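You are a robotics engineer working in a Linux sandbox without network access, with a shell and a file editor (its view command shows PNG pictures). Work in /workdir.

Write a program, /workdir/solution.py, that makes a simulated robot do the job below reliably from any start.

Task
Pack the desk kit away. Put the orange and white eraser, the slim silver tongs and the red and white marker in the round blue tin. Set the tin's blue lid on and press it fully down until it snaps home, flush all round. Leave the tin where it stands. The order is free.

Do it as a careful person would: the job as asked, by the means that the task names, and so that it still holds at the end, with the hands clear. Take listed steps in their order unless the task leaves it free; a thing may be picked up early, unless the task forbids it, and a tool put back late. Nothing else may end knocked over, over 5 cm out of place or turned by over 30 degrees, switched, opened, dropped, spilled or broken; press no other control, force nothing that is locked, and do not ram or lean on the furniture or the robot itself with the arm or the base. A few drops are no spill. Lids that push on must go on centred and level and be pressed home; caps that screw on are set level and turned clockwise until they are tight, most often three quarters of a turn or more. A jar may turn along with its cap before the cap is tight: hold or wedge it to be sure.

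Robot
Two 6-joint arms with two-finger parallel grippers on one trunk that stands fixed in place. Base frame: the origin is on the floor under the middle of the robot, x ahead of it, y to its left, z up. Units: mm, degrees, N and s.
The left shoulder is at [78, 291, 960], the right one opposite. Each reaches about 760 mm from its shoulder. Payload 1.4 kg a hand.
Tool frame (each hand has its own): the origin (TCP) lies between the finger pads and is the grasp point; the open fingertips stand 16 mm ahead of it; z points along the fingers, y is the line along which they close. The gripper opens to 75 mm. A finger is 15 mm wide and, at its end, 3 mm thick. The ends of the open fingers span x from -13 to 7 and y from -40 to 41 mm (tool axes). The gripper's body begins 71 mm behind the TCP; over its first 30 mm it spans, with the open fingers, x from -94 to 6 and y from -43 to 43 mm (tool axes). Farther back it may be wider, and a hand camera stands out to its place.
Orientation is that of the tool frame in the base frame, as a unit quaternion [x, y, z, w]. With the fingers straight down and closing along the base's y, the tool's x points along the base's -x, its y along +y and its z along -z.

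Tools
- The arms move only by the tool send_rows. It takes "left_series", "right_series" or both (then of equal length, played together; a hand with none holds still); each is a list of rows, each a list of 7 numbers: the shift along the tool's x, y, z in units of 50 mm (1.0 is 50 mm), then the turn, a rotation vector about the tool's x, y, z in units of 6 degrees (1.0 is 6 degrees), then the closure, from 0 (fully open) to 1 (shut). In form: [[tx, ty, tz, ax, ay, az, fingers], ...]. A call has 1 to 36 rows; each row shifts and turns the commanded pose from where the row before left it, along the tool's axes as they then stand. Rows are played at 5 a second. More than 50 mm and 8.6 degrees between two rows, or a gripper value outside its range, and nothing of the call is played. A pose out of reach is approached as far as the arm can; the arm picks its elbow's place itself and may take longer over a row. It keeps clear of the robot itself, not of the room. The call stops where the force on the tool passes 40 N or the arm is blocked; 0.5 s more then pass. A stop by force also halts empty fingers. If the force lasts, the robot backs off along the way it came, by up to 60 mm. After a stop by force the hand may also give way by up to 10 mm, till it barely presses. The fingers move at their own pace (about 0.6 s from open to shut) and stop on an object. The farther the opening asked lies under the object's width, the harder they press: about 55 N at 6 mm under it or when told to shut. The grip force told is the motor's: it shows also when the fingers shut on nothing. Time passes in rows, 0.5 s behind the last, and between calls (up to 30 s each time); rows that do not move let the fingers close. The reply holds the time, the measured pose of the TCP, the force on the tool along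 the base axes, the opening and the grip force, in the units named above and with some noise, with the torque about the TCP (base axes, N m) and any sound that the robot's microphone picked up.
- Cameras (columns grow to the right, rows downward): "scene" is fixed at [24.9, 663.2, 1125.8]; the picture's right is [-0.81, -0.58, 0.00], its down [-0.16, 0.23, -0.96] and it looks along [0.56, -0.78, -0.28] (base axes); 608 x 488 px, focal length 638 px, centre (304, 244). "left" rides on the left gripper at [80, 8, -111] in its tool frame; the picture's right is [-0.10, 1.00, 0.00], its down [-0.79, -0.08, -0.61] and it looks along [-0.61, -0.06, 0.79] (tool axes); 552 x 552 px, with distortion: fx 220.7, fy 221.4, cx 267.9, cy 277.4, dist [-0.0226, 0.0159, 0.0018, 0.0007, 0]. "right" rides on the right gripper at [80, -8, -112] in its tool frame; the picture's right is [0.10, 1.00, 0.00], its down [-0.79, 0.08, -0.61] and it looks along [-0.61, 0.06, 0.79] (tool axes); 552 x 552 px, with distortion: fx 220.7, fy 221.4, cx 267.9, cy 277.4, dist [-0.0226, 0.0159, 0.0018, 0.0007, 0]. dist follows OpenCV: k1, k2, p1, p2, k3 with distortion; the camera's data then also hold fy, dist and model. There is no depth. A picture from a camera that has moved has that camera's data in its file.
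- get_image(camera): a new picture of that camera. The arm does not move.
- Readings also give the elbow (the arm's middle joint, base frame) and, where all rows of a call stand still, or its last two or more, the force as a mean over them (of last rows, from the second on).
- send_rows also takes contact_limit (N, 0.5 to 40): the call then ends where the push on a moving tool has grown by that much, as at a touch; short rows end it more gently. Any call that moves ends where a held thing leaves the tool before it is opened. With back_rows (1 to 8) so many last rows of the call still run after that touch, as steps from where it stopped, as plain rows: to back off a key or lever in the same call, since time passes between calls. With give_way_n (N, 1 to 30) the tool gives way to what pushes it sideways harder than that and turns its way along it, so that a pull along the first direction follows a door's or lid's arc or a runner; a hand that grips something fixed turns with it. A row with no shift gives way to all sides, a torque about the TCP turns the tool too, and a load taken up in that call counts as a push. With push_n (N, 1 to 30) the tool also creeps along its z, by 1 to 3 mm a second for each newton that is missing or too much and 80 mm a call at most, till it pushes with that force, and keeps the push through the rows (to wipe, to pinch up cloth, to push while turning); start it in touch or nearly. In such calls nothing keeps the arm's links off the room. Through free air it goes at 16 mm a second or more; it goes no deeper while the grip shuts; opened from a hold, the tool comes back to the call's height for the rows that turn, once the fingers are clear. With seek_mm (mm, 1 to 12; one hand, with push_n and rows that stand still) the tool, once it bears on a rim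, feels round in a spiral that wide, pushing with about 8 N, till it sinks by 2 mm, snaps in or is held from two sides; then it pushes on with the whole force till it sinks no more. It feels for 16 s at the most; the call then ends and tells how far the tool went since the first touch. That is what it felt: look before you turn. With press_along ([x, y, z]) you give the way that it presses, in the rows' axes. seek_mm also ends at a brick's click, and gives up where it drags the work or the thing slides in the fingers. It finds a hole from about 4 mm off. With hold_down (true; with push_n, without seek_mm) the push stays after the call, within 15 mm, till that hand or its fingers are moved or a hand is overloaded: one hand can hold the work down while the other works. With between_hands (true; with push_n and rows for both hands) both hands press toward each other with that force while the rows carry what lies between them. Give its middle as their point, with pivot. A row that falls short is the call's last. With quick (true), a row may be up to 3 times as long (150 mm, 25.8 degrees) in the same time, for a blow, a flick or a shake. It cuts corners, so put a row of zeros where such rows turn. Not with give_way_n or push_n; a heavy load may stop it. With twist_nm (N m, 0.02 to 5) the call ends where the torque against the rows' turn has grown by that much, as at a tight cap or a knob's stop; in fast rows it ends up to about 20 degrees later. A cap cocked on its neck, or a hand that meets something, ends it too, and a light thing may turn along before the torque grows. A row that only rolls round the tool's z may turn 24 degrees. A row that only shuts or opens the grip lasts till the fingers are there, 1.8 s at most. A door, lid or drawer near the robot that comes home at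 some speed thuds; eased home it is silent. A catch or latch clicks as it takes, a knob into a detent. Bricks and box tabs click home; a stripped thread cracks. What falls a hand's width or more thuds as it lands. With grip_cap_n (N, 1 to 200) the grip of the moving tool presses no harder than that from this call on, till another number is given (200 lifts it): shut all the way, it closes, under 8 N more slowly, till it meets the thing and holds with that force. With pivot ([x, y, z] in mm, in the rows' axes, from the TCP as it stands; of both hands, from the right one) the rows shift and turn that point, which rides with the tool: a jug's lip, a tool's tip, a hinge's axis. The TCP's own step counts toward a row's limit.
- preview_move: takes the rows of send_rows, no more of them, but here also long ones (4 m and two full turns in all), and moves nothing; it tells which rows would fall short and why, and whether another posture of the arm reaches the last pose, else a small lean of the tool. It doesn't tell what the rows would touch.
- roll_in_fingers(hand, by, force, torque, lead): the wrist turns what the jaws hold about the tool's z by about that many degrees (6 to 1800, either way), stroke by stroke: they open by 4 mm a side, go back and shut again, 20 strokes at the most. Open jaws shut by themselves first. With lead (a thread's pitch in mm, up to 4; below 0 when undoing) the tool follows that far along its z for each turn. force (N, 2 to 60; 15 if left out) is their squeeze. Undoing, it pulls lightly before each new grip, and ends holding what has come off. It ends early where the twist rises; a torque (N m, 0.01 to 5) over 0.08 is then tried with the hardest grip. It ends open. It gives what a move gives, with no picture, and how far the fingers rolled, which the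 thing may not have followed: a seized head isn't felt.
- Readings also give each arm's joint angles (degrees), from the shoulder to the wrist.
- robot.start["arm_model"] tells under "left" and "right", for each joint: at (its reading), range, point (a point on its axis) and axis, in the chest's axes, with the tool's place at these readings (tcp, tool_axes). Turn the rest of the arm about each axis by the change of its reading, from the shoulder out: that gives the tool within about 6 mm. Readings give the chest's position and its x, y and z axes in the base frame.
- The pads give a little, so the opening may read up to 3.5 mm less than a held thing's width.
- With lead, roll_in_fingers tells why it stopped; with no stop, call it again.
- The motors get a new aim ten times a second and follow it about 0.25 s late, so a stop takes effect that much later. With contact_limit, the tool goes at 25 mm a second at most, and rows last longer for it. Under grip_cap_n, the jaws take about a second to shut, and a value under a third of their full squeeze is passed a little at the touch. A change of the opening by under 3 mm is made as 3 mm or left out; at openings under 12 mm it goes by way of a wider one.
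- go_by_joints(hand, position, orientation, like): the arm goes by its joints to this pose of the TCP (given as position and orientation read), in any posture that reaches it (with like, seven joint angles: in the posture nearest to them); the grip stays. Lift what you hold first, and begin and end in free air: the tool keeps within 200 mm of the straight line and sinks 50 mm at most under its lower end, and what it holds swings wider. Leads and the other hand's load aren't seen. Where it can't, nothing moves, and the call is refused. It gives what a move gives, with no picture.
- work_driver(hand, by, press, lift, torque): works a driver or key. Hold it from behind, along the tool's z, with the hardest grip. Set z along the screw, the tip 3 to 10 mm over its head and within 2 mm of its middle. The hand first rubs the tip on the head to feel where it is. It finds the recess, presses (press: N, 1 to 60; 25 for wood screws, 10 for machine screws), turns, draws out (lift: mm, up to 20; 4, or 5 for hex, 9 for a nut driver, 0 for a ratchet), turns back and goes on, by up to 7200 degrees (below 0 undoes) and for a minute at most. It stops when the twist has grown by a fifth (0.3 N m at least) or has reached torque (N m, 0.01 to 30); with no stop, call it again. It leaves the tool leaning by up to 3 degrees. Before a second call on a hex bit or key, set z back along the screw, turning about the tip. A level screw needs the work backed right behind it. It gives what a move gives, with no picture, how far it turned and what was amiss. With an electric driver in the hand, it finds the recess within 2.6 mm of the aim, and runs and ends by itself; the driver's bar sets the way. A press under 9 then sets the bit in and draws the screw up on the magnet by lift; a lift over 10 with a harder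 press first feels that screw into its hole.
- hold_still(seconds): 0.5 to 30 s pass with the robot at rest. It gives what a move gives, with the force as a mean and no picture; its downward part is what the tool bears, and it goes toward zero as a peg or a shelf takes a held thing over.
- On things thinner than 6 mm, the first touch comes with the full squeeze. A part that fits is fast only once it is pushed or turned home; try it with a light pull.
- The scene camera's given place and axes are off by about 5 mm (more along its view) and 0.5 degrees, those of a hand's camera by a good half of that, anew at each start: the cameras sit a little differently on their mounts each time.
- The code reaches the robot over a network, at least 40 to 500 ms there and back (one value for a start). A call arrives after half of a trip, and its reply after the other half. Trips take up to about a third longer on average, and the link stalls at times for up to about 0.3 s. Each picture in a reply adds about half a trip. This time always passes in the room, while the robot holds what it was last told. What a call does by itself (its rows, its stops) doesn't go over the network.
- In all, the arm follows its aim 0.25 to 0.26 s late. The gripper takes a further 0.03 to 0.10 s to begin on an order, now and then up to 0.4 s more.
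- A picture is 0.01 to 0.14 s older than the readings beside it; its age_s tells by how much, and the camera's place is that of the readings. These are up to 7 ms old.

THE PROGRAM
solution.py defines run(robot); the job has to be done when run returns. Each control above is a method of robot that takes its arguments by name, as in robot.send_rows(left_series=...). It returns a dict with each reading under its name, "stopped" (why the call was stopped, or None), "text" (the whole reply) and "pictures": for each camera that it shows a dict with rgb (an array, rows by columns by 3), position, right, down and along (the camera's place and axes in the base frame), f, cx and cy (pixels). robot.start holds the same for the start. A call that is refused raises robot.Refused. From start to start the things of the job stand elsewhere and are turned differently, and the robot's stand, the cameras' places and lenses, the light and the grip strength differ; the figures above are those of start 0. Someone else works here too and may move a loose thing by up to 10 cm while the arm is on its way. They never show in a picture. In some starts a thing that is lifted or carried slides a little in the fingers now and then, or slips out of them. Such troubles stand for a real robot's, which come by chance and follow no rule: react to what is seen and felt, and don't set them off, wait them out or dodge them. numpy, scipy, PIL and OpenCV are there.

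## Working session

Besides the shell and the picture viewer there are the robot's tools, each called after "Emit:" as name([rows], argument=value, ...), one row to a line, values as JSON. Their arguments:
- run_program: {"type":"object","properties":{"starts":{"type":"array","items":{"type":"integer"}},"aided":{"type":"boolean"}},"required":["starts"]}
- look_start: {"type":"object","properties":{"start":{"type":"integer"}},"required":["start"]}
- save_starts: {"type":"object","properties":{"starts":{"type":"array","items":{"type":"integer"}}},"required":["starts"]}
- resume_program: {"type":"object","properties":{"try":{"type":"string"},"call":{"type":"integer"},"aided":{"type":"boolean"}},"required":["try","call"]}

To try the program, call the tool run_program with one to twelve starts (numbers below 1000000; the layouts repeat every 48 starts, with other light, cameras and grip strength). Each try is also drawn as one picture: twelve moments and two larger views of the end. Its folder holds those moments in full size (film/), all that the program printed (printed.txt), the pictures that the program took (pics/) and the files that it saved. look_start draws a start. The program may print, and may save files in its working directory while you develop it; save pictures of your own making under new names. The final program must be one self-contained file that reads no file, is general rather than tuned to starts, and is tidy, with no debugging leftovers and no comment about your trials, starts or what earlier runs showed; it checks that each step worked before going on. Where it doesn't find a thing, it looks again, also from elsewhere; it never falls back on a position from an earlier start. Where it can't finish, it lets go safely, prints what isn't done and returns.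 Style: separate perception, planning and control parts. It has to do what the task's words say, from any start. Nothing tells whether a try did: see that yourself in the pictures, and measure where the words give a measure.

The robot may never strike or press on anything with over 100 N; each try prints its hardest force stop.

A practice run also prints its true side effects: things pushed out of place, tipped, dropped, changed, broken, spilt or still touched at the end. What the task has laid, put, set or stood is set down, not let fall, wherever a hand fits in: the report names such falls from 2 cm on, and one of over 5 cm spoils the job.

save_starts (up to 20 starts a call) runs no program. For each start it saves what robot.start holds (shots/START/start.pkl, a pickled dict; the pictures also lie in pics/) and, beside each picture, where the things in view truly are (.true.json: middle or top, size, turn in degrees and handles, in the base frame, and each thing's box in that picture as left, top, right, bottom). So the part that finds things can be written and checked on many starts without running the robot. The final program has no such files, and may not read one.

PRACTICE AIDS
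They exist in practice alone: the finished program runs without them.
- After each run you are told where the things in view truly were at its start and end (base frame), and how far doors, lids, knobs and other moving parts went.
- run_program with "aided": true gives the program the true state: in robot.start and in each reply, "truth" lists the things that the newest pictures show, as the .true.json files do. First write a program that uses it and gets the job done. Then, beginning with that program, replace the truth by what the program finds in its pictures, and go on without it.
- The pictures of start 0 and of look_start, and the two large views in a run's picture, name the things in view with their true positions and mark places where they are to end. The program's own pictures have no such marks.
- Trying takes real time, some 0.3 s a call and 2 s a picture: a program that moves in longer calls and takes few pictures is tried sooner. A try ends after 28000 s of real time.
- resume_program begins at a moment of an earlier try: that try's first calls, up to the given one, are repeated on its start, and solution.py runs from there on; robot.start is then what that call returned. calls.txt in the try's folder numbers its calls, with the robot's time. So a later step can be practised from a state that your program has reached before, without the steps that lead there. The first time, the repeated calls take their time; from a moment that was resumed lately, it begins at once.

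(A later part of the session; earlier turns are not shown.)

Emit:
run_program(starts=[2,5,6,20,35,36,40,41,47,3,4,7], aided=true)

```text
start 2: the program ran to its end; ended at 527 s after 319 calls; force stops 2, the hardest at 40 N; side effects: none; picture: runs/018_start2/film.png
truly, at the start (base frame, mm): eraser middle [428.0, -22.0, 731.0], turned 123.0 degrees; stamp tin middle [570.0, 25.0, 767.0], turned 180.0 degrees; stamp tongs middle [474.0, 175.0, 726.0], turned 69.0 degrees; marker pen middle [652.0, 208.0, 734.0], turned 8.0 degrees; lid middle [520.0, -215.0, 742.0], turned 180.0 degrees; stamp tongs leg middle [484.0, 171.0, 731.0], turned to -0.0 degrees (shut 0.0, open 4.0); hole punch lever middle [590.0, 35.0, 787.0], turned to -0.0 degrees (shut 0.0, open 16.0); hole punch middle [590.0, 25.0, 748.0], turned 180.0 degrees
truly, at the end (base frame, mm): eraser middle [578.0, -53.0, 740.0], turned -173.0 degrees; stamp tin middle [570.0, 25.0, 767.0], turned 180.0 degrees; stamp tongs middle [569.0, -36.0, 734.0], turned 179.0 degrees; marker pen middle [652.0, 208.0, 734.0], turned 8.0 degrees; lid middle [570.0, 25.0, 813.0], turned -159.0 degrees
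truly, parts that move: stamp tongs leg turns from 0 (shut) to 4 (open) degrees: -0 at the start, -0 to -0 on the way, -0 at the end; hole punch lever turns from 0 (shut) to 16 (open) degrees: -0 at the start, -0 to -0 on the way, -0 at the end
est at 40 N']
   !! 493.5 None ['stops so far: 2, the hardest at 40 N']
[494] shut 19.9 [-3.9 -0.7 -4.2]
   !! 495.0 None ['stops so far: 2, the hardest at 40 N']
[495]    truth held lid true-model(out,left,up) [-1.4  1.  -0.4] tilt 1 model tilt 1.08 z [758.0, 796.0] rel tin [ -53. -239.] tin moved [0. 0.]
   !! 498.3 None ['stops so far: 2, the hardest at 40 N']
   !! 499.2 None ['stops so far: 2, the hardest at 40 N']
[499]    truth over lid true-model(out,left,up) [-1.7 -0.3 -0.4] tilt 1 model tilt 1.21 z [828.0, 868.0] rel tin [-11.  -6.] tin moved [0. 0.]
   !! 500.8 None ['stops so far: 2, the hardest at 40 N']
   !! 501.7 None ['stops so far: 2, the hardest at 40 N']
   !! 502.6 None ['stops so far: 2, the hardest at 40 N']
[503]    truth near lid true-model(out,left,up) [-2.5 -0.  -0.6] tilt 4 model tilt 3.98 z [816.0, 867.0] rel tin [-9. -4.] tin moved [0. 0.]
   !! 504.6 None ['stops so far: 2, the hardest at 40 N']
[505] way (-7, -4, 4) [ 1.3 -0.1 -2. ]
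   !! 505.7 None ['stops so far: 2, the hardest at 40 N']
[506] way (-3, -5, 4) [-0.3 -0.5 -2.6]
   !! 506.7 None ['stops so far: 2, the hardest at 40 N']
[507] way (4, -5, 4) [ 1.6 -0.7  1.5]
   !! 507.6 None ['stops so far: 2, the hardest at 40 N']
[508] way (4, -8, 2) [1.4 0.9 2.2]
   !! 508.5 None ['stops so far: 2, the hardest at 40 N']
[508] way (3, -12, 0) [ 0.9  1.3 -0.6]
   !! 509.6 None ['stops so far: 2, the hardest at 40 N']
[510] way (2, -18, 0) [-0.4 -0.9 -5.3]
[510]    truth on lid true-model(out,left,up) [-2.2 -0.5  0.7] tilt 1 model tilt 0.3 z [796.0, 833.0] rel tin [0. 0.] tin moved [0. 0.]
   !! 510.8 None ['heard: snap', 'stops so far: 2, the hardest at 40 N']
   !! 511.8 None ['stops so far: 2, the hardest at 40 N']
[512] press 5 [-1.1  0.1  1. ] [3.1, 1.9, 4.3]
   !! 512.9 None ['stops so far: 2, the hardest at 40 N']
   !! 514.0 None ['stops so far: 2, the hardest at 40 N']
[514] press 12 [-0.4  0.8  3.1] [2.3, 1.5, 12.7]
[514]    truth pressed lid true-model(out,left,up) [0.9 0.9 3. ] tilt 0 model tilt 0.32 z [796.0, 830.0] rel tin [0. 0.] tin moved [0. 0.]
   !! 515.5 None ['stops so far: 2, the hardest at 40 N']
   !! 517.0 None ['stops so far: 2, the hardest at 40 N']
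   !! 519.5 None ['stops so far: 2, the hardest at 40 N']
   !! 520.7 None ['stops so far: 2, the hardest at 40 N']
   !! 521.6 None ['stops so far: 2, the hardest at 40 N']
   !! 526.4 None ['stops so far: 2, the hardest at 40 N']
[526]    closed [570.0, 25.0, 813.0] 0 [796.0, 830.0] [570.0, 25.0, 767.0]

start 5: the program ran to its end; ended at 550 s after 315 calls; force stops 0; side effects: none; picture: runs/018_start5/film.png
truly, at the start (base frame, mm): eraser middle [287.0, 308.0, 731.0], turned -30.0 degrees; stamp tin middle [392.0, 414.0, 767.0], turned -135.0 degrees; stamp tongs middle [190.0, 465.0, 726.0], turned 45.0 degrees; marker pen middle [333.0, 644.0, 734.0], turned 17.0 degrees; lid middle [527.0, 209.0, 742.0], turned -135.0 degrees; hole punch lever middle [399.0, 435.0, 787.0], turned to -0.0 degrees (shut 0.0, open 16.0); hole punch middle [407.0, 428.0, 748.0], turned -135.0 degrees; stamp tongs leg middle [197.0, 458.0, 731.0], turned to -0.0 degrees (shut 0.0, open 4.0); rubber stamp middle [675.0, 414.0, 764.0], turned -135.0 degrees
truly, at the end (base frame, mm): eraser middle [287.0, 308.0, 731.0], turned -30.0 degrees; stamp tin middle [392.0, 414.0, 767.0], turned -135.0 degrees; stamp tongs middle [190.0, 465.0, 726.0], turned 45.0 degrees; marker pen middle [424.0, 387.0, 777.0], turned 46.0 degrees; lid middle [527.0, 209.0, 742.0], turned -135.0 degrees; hole punch lever middle [399.0, 435.0, 787.0], turned to -0.0 degrees (shut 0.0, open 16.0); hole punch middle [407.0, 428.0, 748.0], turned -135.0 degrees; rubber stamp middle [675.0, 414.0, 764.0], turned -135.0 degrees; stamp tongs leg middle [197.0, 458.0, 731.0], turned to -0.0 degrees (shut 0.0, open 4.0)
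truly, parts that move: hole punch lever turns from 0 (shut) to 16 (open) degrees: -0 at the start, -0 to -0 on the way, -0 at the end; stamp tongs leg turns from 0 (shut) to 4 (open) degrees: -0 at the start, -0 to -0 on the way, -0 at the end
side=array([-0.4]), margin=array([11.2]))
[287] recheck 0.77 (np.float64(0.81), array([-0.1, -1. ]), np.float64(-0.1)) (np.float64(0.81), array([-0.1, -1. ]), np.float64(-0.1))
[287]    truth hover: true-prior [5. 1.] true-seen [4.6 1.9]
eraser: the left hand did not get to its place
[293] plan left 0.2 Grasp(crosswise=False, lean=array([4.6]), along=array([-3.5]), roll=array([-0.3]), skew=array([0.3]), side=array([0.8]), margin=array([11.8]))
[301] recheck 0.77 (np.float64(0.79), array([ 0.9, -1. ]), np.float64(0.3)) (np.float64(0.79), array([ 0.9, -0.9]), np.float64(0.3))
[301]    truth hover: true-prior [-6.   1.9] true-seen [-4.6  1.9]
tongs: the left hand did not get to its place
[318] locate tongs 0.87 [201.3 468.7 725.8]
[318] plan left 0.24 Grasp(crosswise=False, lean=array([4.4]), along=array([5.6]), roll=array([0.2]), skew=array([-0.2]), side=array([0.1]), margin=array([11.1]))
[329] recheck 0.77 (np.float64(0.8), array([0.1, 0.4]), np.float64(0.6)) (np.float64(0.8), array([0.1, 0.4]), np.float64(0.6))
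[329]    truth hover: true-prior [-4.7  1.5] true-seen [-4.8  1.8]
tongs: the left hand did not get to its place
[346] locate tongs 0.87 [201.4 468.9 725.8]
[346] plan left 0.2 Grasp(crosswise=False, lean=array([2.6]), along=array([-3.9]), roll=array([0.7]), skew=array([1.2]), side=array([0.9]), margin=array([13.9]))
[354] recheck 0.77 (np.float64(0.78), array([-0.7,  0.1]), np.float64(-0.1)) (np.float64(0.78), array([-0.7,  0.1]), np.float64(-0.0))
[354]    truth hover: true-prior [-4.7  1.8] true-seen [-5.2  1.3]
tongs: the left hand did not get to its place
[368] locate tongs 0.87 [200.8 468.9 725.8]
[368] plan left 0.2 Grasp(crosswise=False, lean=array([2.9]), along=array([-0.7]), roll=array([0.6]), skew=array([-1.2]), side=array([0.7]), margin=array([13.9]))
[376] recheck 0.77 (np.float64(0.79), array([ 0.6, -0.5]), np.float64(-0.1)) (np.float64(0.79), array([ 0.6, -0.5]), np.float64(-0.2))
[376]    truth hover: true-prior [-5.1  1.4] true-seen [-4.3  1.4]
tongs: the left hand did not get to its place
[385] lid plan left 0.04 20.3
[389] hover lid 0.69 [-5.2  0.5  0. ]
lid: the left hand did not get to its place
[424] lid plan left 0.04 20.3
[434] hover lid 0.69 [-6.4  1.6  0. ]
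lid: the left hand did not get to its place
[472] lid plan left 0.04 20.3
[481] hover lid 0.73 [-8.7  1.1  0. ]
lid: the left hand did not get to its place
[521] lid plan left 0.04 20.3
[530] hover lid 0.7 [  7.3 -13.    0. ]
lid: the left hand did not get to its place

start 6: the program ran to its end; ended at 450 s after 258 calls; force stops 0; side effects: none; picture: runs/018_start6/film.png
truly, at the start (base frame, mm): eraser middle [420.0, 37.0, 731.0], turned -140.0 degrees; stamp tin middle [532.0, -62.0, 767.0], turned 135.0 degrees; stamp tongs middle [627.0, 53.0, 726.0], turned 64.0 degrees; marker pen middle [642.0, 110.0, 734.0], turned 131.0 degrees; lid middle [327.0, -197.0, 742.0], turned 135.0 degrees; hole punch lever middle [553.0, -69.0, 787.0], turned to -0.0 degrees (shut 0.0, open 16.0); hole punch middle [546.0, -76.0, 748.0], turned 135.0 degrees
truly, at the end (base frame, mm): eraser middle [512.0, -126.0, 756.0], turned 130.0 degrees; stamp tin middle [532.0, -62.0, 767.0], turned 135.0 degrees; stamp tongs middle [505.0, -90.0, 768.0], turned 47.0 degrees; marker pen middle [485.0, -99.0, 751.0], turned 127.0 degrees; lid middle [532.0, -62.0, 813.0], turned 144.0 degrees; rubber stamp middle [532.0, -345.0, 764.0], turned 135.0 degrees; stamp tongs leg middle [513.0, -97.0, 773.0], turned to -0.0 degrees (shut 0.0, open 4.0); hole punch lever middle [553.0, -69.0, 787.0], turned to -0.0 degrees (shut 0.0, open 16.0); hole punch middle [546.0, -76.0, 748.0], turned 135.0 degrees
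truly, parts that move: hole punch lever turns from 0 (shut) to 16 (open) degrees: -0 at the start, -0 to -0 on the way, -0 at the end; stamp tongs leg turns from 0 (shut) to 4 (open) degrees: -0 at the start, -0 to -0 on the way, -0 at the end
7.5 -34. ]
[256]    truth over tongs true-model(out,left,up) [-5.2 -0.9 -0.5] tilt 4 model tilt 3.26 z [828.0, 839.0]
[261] lower 8 [-0.2  0.8 -8.6]
[262] lower -4 [-0.8  1.6 -0.6]
[262]    truth set tongs true-model(out,left,up) [-4.6 -0.8 -0.2] tilt 3 model tilt 2.98 z [770.0, 779.0]
[281]    inside marker pen [ -7.1 -59.4 -59. ] yaw 126.0 tilt 111 [725.0, 776.0] (seen)
[281]    inside eraser [ 31.1 -59.4 -54. ] yaw 130.0 tilt 157 [741.0, 772.0] (seen)
[281]    inside stamp tongs [  0.7 -38.9 -42. ] yaw 47.0 tilt 0 [767.0, 770.0] (seen)
[281] lid plan right 0.01 21.1
[292] hover lid 0.6 [0.9 1.2 0. ]
[302] shut 19.8 [-0.7 -0.3 -2.1]
   !! 304.2 stopped in row 5 (right hand): the held thing left the tool; the commanded pose is now the measured one ['stopped in row 5 (right hand): the held thing left the tool; the commanded pose is now the measured one']
lid: it slipped out of the fingers
[340] lid plan right 0.01 21.1
[347] hover lid 0.58 [1.4 1.7 0. ]
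[355] shut 20.2 [-0.5 -0.3 -1.8]
   !! 357.6 stopped in row 4 (right hand): the held thing left the tool; the commanded pose is now the measured one ['stopped in row 4 (right hand): the held thing left the tool; the commanded pose is now the measured one']
lid: it slipped out of the fingers
[392] lid plan right 0.01 21.1
[400] hover lid 0.58 [1.2 1.1 0. ]
[409] shut 20.2 [-0.2 -0.2 -2. ]
[411]    truth held lid true-model(out,left,up) [ 0.4  0.  -1.5] tilt 0 model tilt 0.47 z [762.0, 798.0] rel tin [-207. -137.] tin moved [0. 0.]
[416]    truth over lid true-model(out,left,up) [ 0.1 -1.  -1.6] tilt 0 model tilt 0.22 z [833.0, 869.0] rel tin [-10.  -3.] tin moved [0. 0.]
[421]    truth near lid true-model(out,left,up) [-0.2  0.  -1.9] tilt 4 model tilt 4.59 z [813.0, 867.0] rel tin [-6. -3.] tin moved [0. 0.]
[424] way (-7, -4, 4) [ 2.1  0.  -3.2]
[425] way (-3, -5, 4) [ 0.7 -0.  -3. ]
[426] way (4, -5, 4) [2.8 1.1 1.8]
[428] way (4, -8, 2) [2.8 1.4 0.8]
[429] way (3, -12, 0) [ 2.8  0.1 -1.3]
[431] way (2, -18, 0) [ 1.2  0.7 -6. ]
[431]    truth on lid true-model(out,left,up) [-0.8 -0.4 -1.4] tilt 0 model tilt 0.26 z [797.0, 832.0] rel tin [0. 0.] tin moved [0. 0.]
   !! 432.5 None ['heard: snap']
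[434] press 5 [ 0.5 -0.2 -0.6] [0.9, -0.5, 2.5]
[436] press 12 [ 1.2 -0.1  1.1] [2.2, 0.6, 10.2]
[436]    truth pressed lid true-model(out,left,up) [ 1.5 -1.   0.9] tilt 0 model tilt 0.69 z [796.0, 830.0] rel tin [0. 0.] tin moved [0. 0.]
[449]    closed [532.0, -62.0, 813.0] 0 [796.0, 830.0] [532.0, -62.0, 767.0]

start 20: the program ran to its end; ended at 290 s after 201 calls; force stops 0; side effects: none; picture: runs/018_start20/film.png
truly, at the start (base frame, mm): eraser middle [528.0, 48.0, 731.0], turned -85.0 degrees; stamp tin middle [656.0, 50.0, 767.0], turned 180.0 degrees; stamp tongs middle [530.0, 224.0, 726.0], turned -179.0 degrees; marker pen middle [730.0, 244.0, 734.0], turned 115.0 degrees; lid middle [606.0, -190.0, 742.0], turned -180.0 degrees; stamp tongs leg middle [530.0, 234.0, 731.0], turned to -0.0 degrees (shut 0.0, open 4.0); hole punch lever middle [676.0, 60.0, 787.0], turned to -0.0 degrees (shut 0.0, open 16.0)
truly, at the end (base frame, mm): eraser middle [649.0, -35.0, 740.0], turned -180.0 degrees; stamp tin middle [647.0, 45.0, 767.0], turned -180.0 degrees; stamp tongs middle [643.0, 9.0, 768.0], turned -95.0 degrees; marker pen middle [642.0, -13.0, 750.0], turned 173.0 degrees; lid middle [647.0, 45.0, 813.0], turned -160.0 degrees
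truly, parts that move: stamp tongs leg turns from 0 (shut) to 4 (open) degrees: -0 at the start, -0 to 0.3 on the way, -0 at the end; hole punch lever turns from 0 (shut) to 16 (open) degrees: -0 at the start, -0 to -0 on the way, -0 at the end
 inside eraser [ -2.1 -81.  -70. ] yaw 180.0 tilt 90 [729.0, 751.0] (seen)
[234]    inside stamp tongs [ -5.  -36.9 -42. ] yaw -96.0 tilt 0 [767.0, 770.0] (seen)
[234] lid plan right 0.86 52.36
[244] hover lid 0.59 [1.9 0.5 0. ]
[251] shut 19.9 [-2.8 -0.5 -2.3]
[252]    truth held lid true-model(out,left,up) [-1.8  2.  -1.9] tilt 1 model tilt 1.27 z [753.0, 792.0] rel tin [ -54. -241.] tin moved [0. 0.]
[256]    truth over lid true-model(out,left,up) [ 0.1 -0.5 -3.2] tilt 2 model tilt 1.54 z [821.0, 863.0] rel tin [-11.  -6.] tin moved [0. 0.]
[260]    truth near lid true-model(out,left,up) [ 0.1  1.  -3.9] tilt 5 model tilt 4.19 z [808.0, 863.0] rel tin [-7. -2.] tin moved [0. 0.]
[262] way (-7, -4, 4) [ 0.8 -0.7 -4.3]
[263] way (-3, -5, 4) [ 0.1 -1.1 -3.2]
[264] way (4, -5, 4) [ 2.9  1.  -0.4]
[265] way (4, -8, 2) [ 2.4  1.5 -1.2]
[266] way (3, -12, 0) [ 1.9 -0.1 -2.8]
[268] way (2, -18, 0) [ 0.2 -0.4 -6.5]
[268]    truth on lid true-model(out,left,up) [-0.6 -0.5 -2.4] tilt 0 model tilt 0.2 z [797.0, 831.0] rel tin [1. 1.] tin moved [0. 0.]
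[270] press 5 [-0.5 -1.8 -1.5] [1.2, 0.8, 3.4]
   !! 271.0 stopped in row 2 (right hand): the arm was blocked; the commanded pose is now the measured one ['stops so far: 1', 'stopped in row 2 (right hand): the arm was blocked; the commanded pose is now the measured one']
   !! 272.0 None ['stops so far: 1']
[272] press 12 [-0.6 -2.6 -3.5] [-8.3, -4.8, 0.8]
   !! 274.1 stopped in row 5 (right hand): the arm was blocked; the commanded pose is now the measured one ['heard: snap', 'stops so far: 2', 'stopped in row 5 (right hand): the arm was blocked; the commanded pose is now the measured one']
   !! 275.1 None ['stops so far: 2']
[275] press 20 [ 0.8 -1.9 -1.4] [-12.6, -7.4, -0.8]
   !! 277.4 stopped in row 7 (right hand): the arm was blocked; the commanded pose is now the measured one ['stops so far: 3', 'stopped in row 7 (right hand): the arm was blocked; the commanded pose is now the measured one']
   !! 278.4 None ['stops so far: 3']
[278] press 28 [10.9  1.9 -0.8] [-9.3, -5.5, 1.4]
[278]    truth pressed lid true-model(out,left,up) [ 0.7 -3.8 -1.1] tilt 0 model tilt 0.65 z [796.0, 830.0] rel tin [0. 0.] tin moved [-9. -5.]
   !! 279.3 None ['stops so far: 3']
   !! 280.7 None ['stops so far: 3']
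   !! 283.1 None ['stops so far: 3']
   !! 284.3 None ['stops so far: 3']
   !! 285.1 None ['stops so far: 3']
   !! 289.9 None ['stops so far: 3']
[290]    closed [647.0, 45.0, 813.0] 0 [796.0, 830.0] [647.0, 45.0, 767.0]

start 35: the program ran to its end; ended at 376 s after 214 calls; force stops 0; side effects: none; picture: runs/018_start35/film.png
truly, at the start (base frame, mm): eraser middle [510.0, -171.0, 731.0], turned -148.0 degrees; stamp tin middle [709.0, 0.0, 767.0], turned 180.0 degrees; stamp tongs middle [632.0, 273.0, 726.0], turned 95.0 degrees; marker pen middle [707.0, 164.0, 734.0], turned -147.0 degrees; lid middle [659.0, -240.0, 742.0], turned -180.0 degrees
truly, at the end (base frame, mm): eraser middle [687.0, -81.0, 740.0], turned 175.0 degrees; stamp tin middle [694.0, -7.0, 767.0], turned -180.0 degrees; stamp tongs middle [676.0, -57.0, 758.0], turned 102.0 degrees; marker pen middle [689.0, -67.0, 749.0], turned 173.0 degrees; lid middle [684.0, -10.0, 822.0], turned -160.0 degrees
truly, parts that move: hole punch lever turns from 0 (shut) to 16 (open) degrees: -0 at the start, -0 to -0 on the way, -0 at the end; stamp tongs leg turns from 0 (shut) to 4 (open) degrees: -0 at the start, -0 to 0.1 on the way, 0 at the end
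[ -9.9 -73.8 -70. ] yaw 175.0 tilt 90 [729.0, 751.0] (seen)
[305]    inside stamp tongs [-21.3 -48.5 -47. ] yaw 176.0 tilt 90 [745.0, 780.0] (seen)
[305] lid plan right 106.54 54.71
[317] hover lid 0.62 [-0.1 -2.1  0. ]
[328] shut 19.8 [-2.3 -0.5 -1.1]
[329]    truth held lid true-model(out,left,up) [-0.1  1.6 -0.1] tilt 2 model tilt 2.48 z [745.0, 788.0] rel tin [ -58. -241.] tin moved [0. 0.]
[334]    truth over lid true-model(out,left,up) [-2.1  1.2 -1.7] tilt 2 model tilt 2.07 z [820.0, 863.0] rel tin [-34. -14.] tin moved [0. 0.]
[339]    truth near lid true-model(out,left,up) [-5.7  1.6 -1.6] tilt 3 model tilt 3.38 z [811.0, 859.0] rel tin [-15.  -5.] tin moved [0. 0.]
[341] way (-7, -4, 4) [-0.3 -0.4 -8. ]
[342] way (-3, -5, 4) [ 6.3  3.3 18.8]
[344] way (4, -5, 4) [ 4.6  1.9 -7.2]
[346] way (4, -8, 2) [ 8.5  3.5 -9. ]
[347] way (3, -12, 0) [  9.8   4.5 -10.5]
[349] way (2, -18, 0) [  9.5   3.  -15.2]
[349]    truth on lid true-model(out,left,up) [-4.   1.  -1.2] tilt 4 model tilt 3.35 z [800.0, 848.0] rel tin [-11.  -3.] tin moved [0. 0.]
[352] press 5 [  9.    4.5 -10.4] [-10.2, -4.9, 4.6]
   !! 353.4 stopped in row 2 (right hand): the arm was blocked; the commanded pose is now the measured one ['stops so far: 1', 'stopped in row 2 (right hand): the arm was blocked; the commanded pose is now the measured one']
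   !! 354.6 None ['stops so far: 1']
[355] press 12 [  8.4   4.5 -10.4] [-0.1, 0.4, -1.7]
   !! 357.0 stopped in row 5 (right hand): the arm was blocked; the commanded pose is now the measured one ['stops so far: 2', 'stopped in row 5 (right hand): the arm was blocked; the commanded pose is now the measured one']
   !! 358.2 None ['stops so far: 2']
[358] press 20 [ 16.9   6.5 -11.1] [7.4, 2.2, 0.9]
   !! 360.7 stopped in row 7 (right hand): the arm was blocked; the commanded pose is now the measured one ['stops so far: 3', 'stopped in row 7 (right hand): the arm was blocked; the commanded pose is now the measured one']
   !! 361.9 None ['stops so far: 3']
[362] press 28 [22.6 10.4 -9.4] [4.2, 2.9, 0.1]
[362]    truth pressed lid true-model(out,left,up) [ 1.3  2.2 -1.1] tilt 6 model tilt 2.56 z [793.0, 851.0] rel tin [-7. -1.] tin moved [-15.  -7.]
   !! 363.6 None ['stops so far: 3']
   !! 365.2 None ['stops so far: 3']
   !! 367.8 None ['stops so far: 3']
   !! 369.5 None ['stops so far: 3']
   !! 370.5 None ['stops so far: 3']
   !! 375.4 None ['stops so far: 3']
[375]    closed [684.0, -10.0, 822.0] 7 [793.0, 851.0] [694.0, -7.0, 767.0]

start 36: the program ran to its end; ended at 330 s after 208 calls; force stops 0; side effects: none; picture: runs/018_start36/film.png
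truly, at the start (base frame, mm): eraser middle [427.0, 65.0, 731.0], turned -75.0 degrees; stamp tin middle [570.0, 28.0, 767.0], turned 180.0 degrees; stamp tongs middle [534.0, 256.0, 726.0], turned -85.0 degrees; marker pen middle [681.0, 215.0, 734.0], turned 75.0 degrees; lid middle [520.0, -212.0, 742.0], turned -180.0 degrees; stamp tongs leg middle [524.0, 255.0, 731.0], turned to -0.0 degrees (shut 0.0, open 4.0); hole punch lever middle [590.0, 38.0, 787.0], turned to -0.0 degrees (shut 0.0, open 16.0); hole punch middle [590.0, 28.0, 748.0], turned 180.0 degrees
truly, at the end (base frame, mm): eraser middle [575.0, -45.0, 740.0], turned -2.0 degrees; stamp tin middle [570.0, 28.0, 767.0], turned 180.0 degrees; stamp tongs middle [578.0, -10.0, 768.0], turned -90.0 degrees; marker pen middle [569.0, -30.0, 752.0], turned 178.0 degrees; lid middle [570.0, 28.0, 813.0], turned -158.0 degrees
truly, parts that move: stamp tongs leg turns from 0 (shut) to 4 (open) degrees: -0 at the start, -0 to 0.1 on the way, -0 at the end; hole punch lever turns from 0 (shut) to 16 (open) degrees: -0 at the start, -0 to -0 on the way, -0 at the end
ilt 5.39 z [783.0, 802.0]
[235]    inside marker pen [ -7.  -39.8 -34. ] yaw 177.0 tilt 18 [765.0, 788.0] (seen)
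[235]    inside eraser [  3.1 -73.1 -70. ] yaw -2.0 tilt 90 [729.0, 751.0] (seen)
[235] plan left 0.44 Grasp(crosswise=False, lean=array([31.5]), along=array([2.1]), roll=array([0.2]), skew=array([-0.7]), side=array([-0.]), margin=array([13.4]))
[242] recheck 0.77 (np.float64(0.74), array([0.6, 0.1]), np.float64(-0.5)) (np.float64(0.74), array([0.6, 0.1]), np.float64(-0.5))
[242]    truth hover: true-prior [-1.3 -2.8] true-seen [-1.9 -2.9]
[247] down [-0.2  0.7  1.6]
[249] shut 6.8 [-1.9 -1.5  1.6]
[251]    truth held tongs true-model(out,left,up) [-3.1 -3.   1.7] tilt 0 model tilt 0.77 z [773.0, 776.0]
[251] release 0.22 8.3 [  4.3 -36.9 -32.2]
[256]    truth over tongs true-model(out,left,up) [-1.8 -2.3  1.6] tilt 5 model tilt 5.44 z [833.0, 846.0]
[261] lower 8 [  0.8   0.5 -10.9]
[262] lower -4 [ -2.2   2.5 -10.7]
[262]    truth set tongs true-model(out,left,up) [-1.3 -1.6  2.9] tilt 5 model tilt 5.98 z [782.0, 796.0]
[280]    inside marker pen [ -2.5 -58.  -58. ] yaw 178.0 tilt 141 [737.0, 768.0] (seen)
[280]    inside eraser [  3.1 -73.1 -70. ] yaw -2.0 tilt 90 [729.0, 751.0] (seen)
[280]    inside stamp tongs [  7.  -38.2 -42. ] yaw -90.0 tilt 0 [767.0, 770.0] (seen)
[280] lid plan right 0.17 37.18
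[290] hover lid 0.58 [ 0.  -0.8  0. ]
[297] shut 19.8 [ 0.6 -0.2 -1.1]
[299]    truth held lid true-model(out,left,up) [-2.8  1.6 -1.4] tilt 2 model tilt 1.48 z [754.0, 794.0] rel tin [ -58. -240.] tin moved [0. 0.]
[304]    truth over lid true-model(out,left,up) [-1.7 -0.2 -1.2] tilt 1 model tilt 1.34 z [827.0, 865.0] rel tin [-13.  -5.] tin moved [0. 0.]
[307]    truth near lid true-model(out,left,up) [-1.3 -0.7 -0.8] tilt 4 model tilt 3.49 z [814.0, 863.0] rel tin [-8. -4.] tin moved [0. 0.]
[309] way (-7, -4, 4) [-0.8 -0.1 -2.9]
[310] way (-3, -5, 4) [-0.1  0.2 -1.4]
[311] way (4, -5, 4) [2.5 1.5 1.6]
[313] way (4, -8, 2) [1.4 0.4 1.1]
[313] way (3, -12, 0) [ 0.8  0.7 -0.7]
   !! 314.6 None ['heard: snap']
[315] way (2, -18, 0) [ 0.4 -0.8 -5. ]
[315]    truth on lid true-model(out,left,up) [-1.9 -1.6 -0.3] tilt 1 model tilt 0.16 z [795.0, 832.0] rel tin [0. 0.] tin moved [0. 0.]
[317] press 5 [ 0.2 -2.1  0.4] [-2.9, -3.4, 2.4]
[317]    truth pressed lid true-model(out,left,up) [-0.5 -2.6  0.5] tilt 0 model tilt 0.28 z [795.0, 830.0] rel tin [0. 0.] tin moved [0. 0.]
[329]    closed [570.0, 28.0, 813.0] 0 [796.0, 830.0] [570.0, 28.0, 767.0]

start 40: the program ran to its end; ended at 292 s after 196 calls; force stops 0; side effects: stamp tongs was let fall 3 cm into its place; picture: runs/018_start40/film.png
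truly, at the start (base frame, mm): eraser middle [589.0, -101.0, 731.0], turned -86.0 degrees; stamp tin middle [717.0, -50.0, 767.0], turned 180.0 degrees; stamp tongs middle [518.0, 199.0, 726.0], turned -143.0 degrees; marker pen middle [720.0, 185.0, 734.0], turned -156.0 degrees; lid middle [667.0, -290.0, 742.0], turned 180.0 degrees; stamp tongs leg middle [512.0, 207.0, 731.0], turned to -0.0 degrees (shut 0.0, open 4.0)
truly, at the end (base frame, mm): eraser middle [718.0, -128.0, 740.0], turned -176.0 degrees; stamp tin middle [717.0, -50.0, 767.0], turned 180.0 degrees; stamp tongs middle [668.0, -68.0, 755.0], turned -107.0 degrees; marker pen middle [712.0, -107.0, 751.0], turned 174.0 degrees; lid middle [717.0, -50.0, 813.0], turned -160.0 degrees
truly, parts that move: stamp tongs leg turns from 0 (shut) to 4 (open) degrees: -0 at the start, -0 to 0.5 on the way, -0 at the end; hole punch lever turns from 0 (shut) to 16 (open) degrees: -0 at the start, -0 to -0 on the way, -0 at the end
 [729.0, 751.0] (seen)
[196] plan left 3.08 Grasp(crosswise=False, lean=array([44.1]), along=array([-16.1]), roll=array([-1.7]), skew=array([1.1]), side=array([-0.5]), margin=array([12.5]))
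[196] plan right 65.64 Grasp(crosswise=False, lean=array([50.5]), along=array([-0.6]), roll=array([-7.]), skew=array([-35.]), side=array([0.4]), margin=array([6.3]))
[210] recheck 0.77 (np.float64(0.71), array([ 0.7, -1.7]), np.float64(-0.5)) (np.float64(0.71), array([ 0.6, -1.6]), np.float64(-0.4))
[210]    truth hover: true-prior [ 1.3 -2.6] true-seen [-0.3 -2.2]
[214] down [ 0.2 -0.6  0. ]
[216] shut 7.0 [-7.1 -1.2  0.5]
[218]    truth held tongs true-model(out,left,up) [-1.9 -1.1 -0.5] tilt 1 model tilt 1.45 z [772.0, 776.0]
[218] release 2.32 10.89 [-25.   -1.2 -13.4]
[224]    truth over tongs true-model(out,left,up) [-2.7 -1.2 -0. ] tilt 10 model tilt 10.45 z [832.0, 853.0]
[228] lower 8 [ 0.4 -2.  -7.7]
[229] lower -4 [0.1 0.1 1.3]
[229]    truth set tongs true-model(out,left,up) [-1.9 -0.7  0. ] tilt 11 model tilt 10.89 z [782.0, 804.0]
[243]    inside marker pen [ -6.5 -56.8 -58. ] yaw 174.0 tilt 50 [730.0, 774.0] (seen)
[243]    inside eraser [ -1. -78. -70.] yaw -176.0 tilt 90 [729.0, 751.0] (seen)
[243]    inside stamp tongs [-49.5 -17.7 -55. ] yaw -108.0 tilt 69 [729.0, 781.0] (seen)
[243] lid plan right 1.99 53.69
[254] hover lid 0.51 [ 0.3 -2.8  0. ]
[261] shut 19.9 [-2.9  0.5 -2.5]
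[263]    truth held lid true-model(out,left,up) [ 0.5  2.9 -1.7] tilt 2 model tilt 2.22 z [744.0, 786.0] rel tin [ -57. -240.] tin moved [0. 0.]
[267]    truth over lid true-model(out,left,up) [-2.1  0.8 -1.1] tilt 2 model tilt 1.51 z [823.0, 862.0] rel tin [-14.  -2.] tin moved [0. 0.]
[272]    truth near lid true-model(out,left,up) [-1.5  1.7 -2. ] tilt 3 model tilt 3.18 z [815.0, 861.0] rel tin [-10.  -2.] tin moved [0. 0.]
[273] way (-7, -4, 4) [ 0.1  1.2 -2. ]
[274] way (-3, -5, 4) [-0.9  0.7 -3.1]
[275] way (4, -5, 4) [1.8 1.4 2.4]
[276] way (4, -8, 2) [1.5 0.4 1.8]
[277] way (3, -12, 0) [-0.1 -0.3 -1. ]
   !! 278.1 None ['heard: snap']
[278] way (2, -18, 0) [-0.9 -0.2 -4.9]
[278]    truth on lid true-model(out,left,up) [-3.   0.  -0.9] tilt 0 model tilt 0.56 z [796.0, 831.0] rel tin [0. 0.] tin moved [0. 0.]
[280] press 5 [-2.  -1.1  1.1] [6.4, 1.6, 4.6]
[280]    truth pressed lid true-model(out,left,up) [-2.2 -0.3  1.4] tilt 0 model tilt 0.31 z [796.0, 830.0] rel tin [0. 0.] tin moved [0. 0.]
[292]    closed [717.0, -50.0, 813.0] 0 [796.0, 830.0] [717.0, -50.0, 767.0]

start 41: the program ran to its end; ended at 346 s after 193 calls; force stops 0; side effects: none; picture: runs/018_start41/film.png
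truly, at the start (base frame, mm): eraser middle [497.0, -103.0, 731.0], turned 76.0 degrees; stamp tin middle [704.0, 0.0, 767.0], turned 180.0 degrees; stamp tongs middle [549.0, 103.0, 726.0], turned -17.0 degrees; marker pen middle [629.0, 254.0, 734.0], turned 24.0 degrees; lid middle [654.0, -240.0, 742.0], turned 180.0 degrees; stamp tongs leg middle [546.0, 93.0, 731.0], turned to -0.0 degrees (shut 0.0, open 4.0)
truly, at the end (base frame, mm): eraser middle [672.0, -74.0, 740.0], turned 161.0 degrees; stamp tin middle [697.0, -3.0, 767.0], turned 180.0 degrees; stamp tongs middle [680.0, -42.0, 768.0], turned 85.0 degrees; marker pen middle [688.0, -60.0, 749.0], turned -10.0 degrees; lid middle [697.0, -3.0, 813.0], turned -160.0 degrees
truly, parts that move: stamp tongs leg turns from 0 (shut) to 4 (open) degrees: -0 at the start, -0 to 0.7 on the way, -0 at the end; hole punch lever turns from 0 (shut) to 16 (open) degrees: -0 at the start, -0 to -0 on the way, -0 at the end
 21.75 z [839.0, 873.0]
[261] lower 8 [ 3.3  1.2 -4.2]
[262] lower -4 [-0.5  1.   1.1]
[262]    truth set tongs true-model(out,left,up) [-0.5 -0.5  2.8] tilt 23 model tilt 21.78 z [761.0, 795.0]
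[280]    inside marker pen [ -9. -57. -60.] yaw -10.0 tilt 150 [725.0, 775.0] (seen)
[280]    inside eraser [-26. -71. -70.] yaw 161.0 tilt 90 [729.0, 751.0] (seen)
[280]    inside stamp tongs [-18. -40. -42.] yaw 85.0 tilt 0 [767.0, 770.0] (seen)
[280] lid plan right 104.6 54.71
[292] hover lid 0.51 [ 0.6 -0.1  0. ]
[299] shut 19.8 [-2.5  0.1 -2.2]
[301]    truth held lid true-model(out,left,up) [-1.6  2.4 -0.5] tilt 2 model tilt 1.87 z [748.0, 788.0] rel tin [ -58. -240.] tin moved [0. 0.]
[306]    truth over lid true-model(out,left,up) [-3.   1.7 -1.2] tilt 1 model tilt 1.27 z [827.0, 866.0] rel tin [-26.  -7.] tin moved [0. 0.]
[309]    truth near lid true-model(out,left,up) [-2.   2.5 -1.5] tilt 4 model tilt 4.07 z [815.0, 863.0] rel tin [-12.  -1.] tin moved [0. 0.]
[312] way (-7, -4, 4) [-0.3 -0.3 -2.2]
[313] way (-3, -5, 4) [-1.8  0.1 -3.7]
[314] way (4, -5, 4) [ 9.   5.9 25.5]
[317] way (4, -8, 2) [ -5.7  -1.2 -38.8]
[320] way (3, -12, 0) [8.6 5.1 2.8]
[321] way (2, -18, 0) [ 6.8  6.1 -3.5]
[321]    truth on lid true-model(out,left,up) [6.9 1.1 3.3] tilt 0 model tilt 0.48 z [797.0, 832.0] rel tin [0. 0.] tin moved [0. 0.]
[325] press 5 [ 0.5  1.9 -0.1] [3.1, 1.2, 1.8]
   !! 326.3 stopped in row 2 (right hand): the arm was blocked; the commanded pose is now the measured one ['heard: snap', 'stops so far: 1', 'stopped in row 2 (right hand): the arm was blocked; the commanded pose is now the measured one']
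   !! 327.6 None ['stops so far: 1']
[328] press 12 [-0.   1.7 -0.4] [-2.2, -1.3, 1.4]
   !! 329.9 stopped in row 5 (right hand): the arm was blocked; the commanded pose is now the measured one ['stops so far: 2', 'stopped in row 5 (right hand): the arm was blocked; the commanded pose is now the measured one']
   !! 331.2 None ['stops so far: 2']
[331] press 20 [ 3.8  4.1 -0.4] [11.0, 4.5, -0.1]
[331]    truth pressed lid true-model(out,left,up) [-1.5  1.6 -1.1] tilt 0 model tilt 1.53 z [796.0, 830.0] rel tin [0. 0.] tin moved [-6. -3.]
   !! 332.8 None ['heard: pop', 'stops so far: 2']
   !! 334.5 None ['heard: snap', 'stops so far: 2']
   !! 337.2 None ['stops so far: 2']
   !! 338.9 None ['stops so far: 2']
   !! 340.0 None ['stops so far: 2']
   !! 345.2 None ['stops so far: 2']
[345]    closed [697.0, -3.0, 813.0] 0 [796.0, 830.0] [697.0, -3.0, 767.0]

start 47: the program ran to its end; ended at 385 s after 259 calls; force stops 0; side effects: none; picture: runs/018_start47/film.png
truly, at the start (base frame, mm): eraser middle [476.0, 28.0, 731.0], turned -1.0 degrees; stamp tin middle [676.0, 0.0, 767.0], turned 180.0 degrees; stamp tongs middle [559.0, 83.0, 726.0], turned 0.0 degrees; marker pen middle [729.0, 196.0, 734.0], turned -113.0 degrees; lid middle [626.0, -240.0, 742.0], turned 180.0 degrees; stamp tongs leg middle [559.0, 73.0, 731.0], turned to -0.0 degrees (shut 0.0, open 4.0)
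truly, at the end (base frame, mm): eraser middle [667.0, -80.0, 740.0], turned -7.0 degrees; stamp tin middle [677.0, 0.0, 767.0], turned 180.0 degrees; stamp tongs middle [661.0, -38.0, 768.0], turned 84.0 degrees; marker pen middle [678.0, -57.0, 750.0], turned -179.0 degrees; lid middle [677.0, 1.0, 814.0], turned -160.0 degrees
truly, parts that move: stamp tongs leg turns from 0 (shut) to 4 (open) degrees: -0 at the start, -0 to 0.2 on the way, -0 at the end; hole punch lever turns from 0 (shut) to 16 (open) degrees: -0 at the start, -0 to -0 on the way, -0 at the end
) [ 1.5  1.1 -0.6] tilt 1 model tilt 0.98 z [770.0, 773.0]
[267] release 0.71 8.34 [-16.4 -35.8 -32.1]
[273]    truth over tongs true-model(out,left,up) [-0.2 -0.2  0.5] tilt 14 model tilt 14.22 z [831.0, 856.0]
[277] lower 8 [ 2.1 -1.1 -4.1]
[278] lower -4 [ 0.8 -0.7  3. ]
[278]    truth set tongs true-model(out,left,up) [ 0.7 -1.1 -0.5] tilt 14 model tilt 14.45 z [760.0, 785.0]
[294]    inside marker pen [ -0.5 -57.  -59. ] yaw -178.0 tilt 100 [738.0, 763.0] (seen)
[294]    inside eraser [-19.  -74.5 -59. ] yaw -12.0 tilt 59 [729.0, 774.0] (seen)
[294]    inside stamp tongs [-17.  -38.6 -42. ] yaw 84.0 tilt 0 [767.0, 770.0] (seen)
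[294] lid plan right 2.02 53.64
[305] hover lid 0.35 [3.3 3.3 0. ]
lid: the lid no longer lies where it did
[336] lid plan right 2.02 53.64
[342] hover lid 0.38 [2.4 0.3 0. ]
[350] shut 20.0 [-4.2  0.6 -3.5]
[352]    truth held lid true-model(out,left,up) [-6.8  4.3 -0.9] tilt 2 model tilt 1.89 z [749.0, 789.0] rel tin [ -59. -240.] tin moved [0. 0.]
[356]    truth over lid true-model(out,left,up) [-3.1  1.4 -1.5] tilt 2 model tilt 1.76 z [821.0, 861.0] rel tin [-17.  -7.] tin moved [0. 0.]
[361]    truth near lid true-model(out,left,up) [-2.5  0.5 -1.5] tilt 4 model tilt 3.92 z [817.0, 866.0] rel tin [-10.  -4.] tin moved [0. 0.]
[363] way (-7, -4, 4) [ 1.8  0.8 -2.8]
[364] way (-3, -5, 4) [ 0.7  0.4 -2.8]
[365] way (4, -5, 4) [1.5 1.5 0.9]
[366] way (4, -8, 2) [1.1 0.3 0.1]
[367] way (3, -12, 0) [ 0.2 -0.4 -1.4]
[368] way (2, -18, 0) [-2.1  0.2 -5.7]
[368]    truth on lid true-model(out,left,up) [-3.8  0.6 -1.2] tilt 0 model tilt 1.18 z [797.0, 832.0] rel tin [0. 0.] tin moved [0. 0.]
   !! 369.1 None ['heard: snap']
[370] press 5 [-2.1 -0.3  0.7] [0.0, -0.5, 3.0]
   !! 371.7 stopped in row 2 (right hand): the arm was blocked; the commanded pose is now the measured one ['heard: pop', 'stops so far: 1', 'stopped in row 2 (right hand): the arm was blocked; the commanded pose is now the measured one']
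   !! 372.8 None ['stops so far: 1']
[373] press 12 [-4.8 -0.5 -1.8] [6.0, 2.6, 0.1]
[373]    truth pressed lid true-model(out,left,up) [-3.5  0.4 -1.2] tilt 0 model tilt 1.47 z [797.0, 831.0] rel tin [0. 0.] tin moved [1. 0.]
   !! 373.8 None ['stops so far: 1']
   !! 375.3 None ['stops so far: 1']
   !! 377.7 None ['heard: snap', 'stops so far: 1']
   !! 379.2 None ['stops so far: 1']
   !! 380.1 None ['stops so far: 1']
   !! 384.8 None ['stops so far: 1']
[385]    closed [677.0, 1.0, 814.0] 0 [797.0, 831.0] [677.0, 0.0, 767.0]

start 3: the program ran to its end; ended at 353 s after 229 calls; force stops 0; side effects: none; picture: runs/018_start3/film.png
truly, at the start (base frame, mm): eraser middle [471.0, -76.0, 731.0], turned 83.0 degrees; stamp tin middle [620.0, -90.0, 767.0], turned 180.0 degrees; stamp tongs middle [601.0, 61.0, 726.0], turned -111.0 degrees; marker pen middle [645.0, 186.0, 734.0], turned -47.0 degrees; lid middle [570.0, -330.0, 742.0], turned 180.0 degrees; stamp tongs leg middle [591.0, 64.0, 731.0], turned to -0.0 degrees (shut 0.0, open 4.0); hole punch lever middle [640.0, -80.0, 787.0], turned to -0.0 degrees (shut 0.0, open 16.0); hole punch middle [640.0, -90.0, 748.0], turned 180.0 degrees
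truly, at the end (base frame, mm): eraser middle [619.0, -169.0, 740.0], turned 1.0 degrees; stamp tin middle [620.0, -90.0, 767.0], turned 180.0 degrees; stamp tongs middle [606.0, -129.0, 768.0], turned -96.0 degrees; marker pen middle [614.0, -148.0, 748.0], turned -7.0 degrees; lid middle [620.0, -90.0, 813.0], turned -155.0 degrees; stamp tongs leg middle [596.0, -128.0, 773.0], turned to -0.0 degrees (shut 0.0, open 4.0)
truly, parts that move: stamp tongs leg turns from 0 (shut) to 4 (open) degrees: -0 at the start, -0 to 2.6 on the way, -0 at the end; hole punch lever turns from 0 (shut) to 16 (open) degrees: -0 at the start, -0 to -0 on the way, -0 at the end
]    truth hover: true-prior [-0.2 -1.9] true-seen [ 0.4 -0.8]
[226] down [-3.3  4.  -1.8]
[229] shut 6.6 [-6.   4.9 -3. ]
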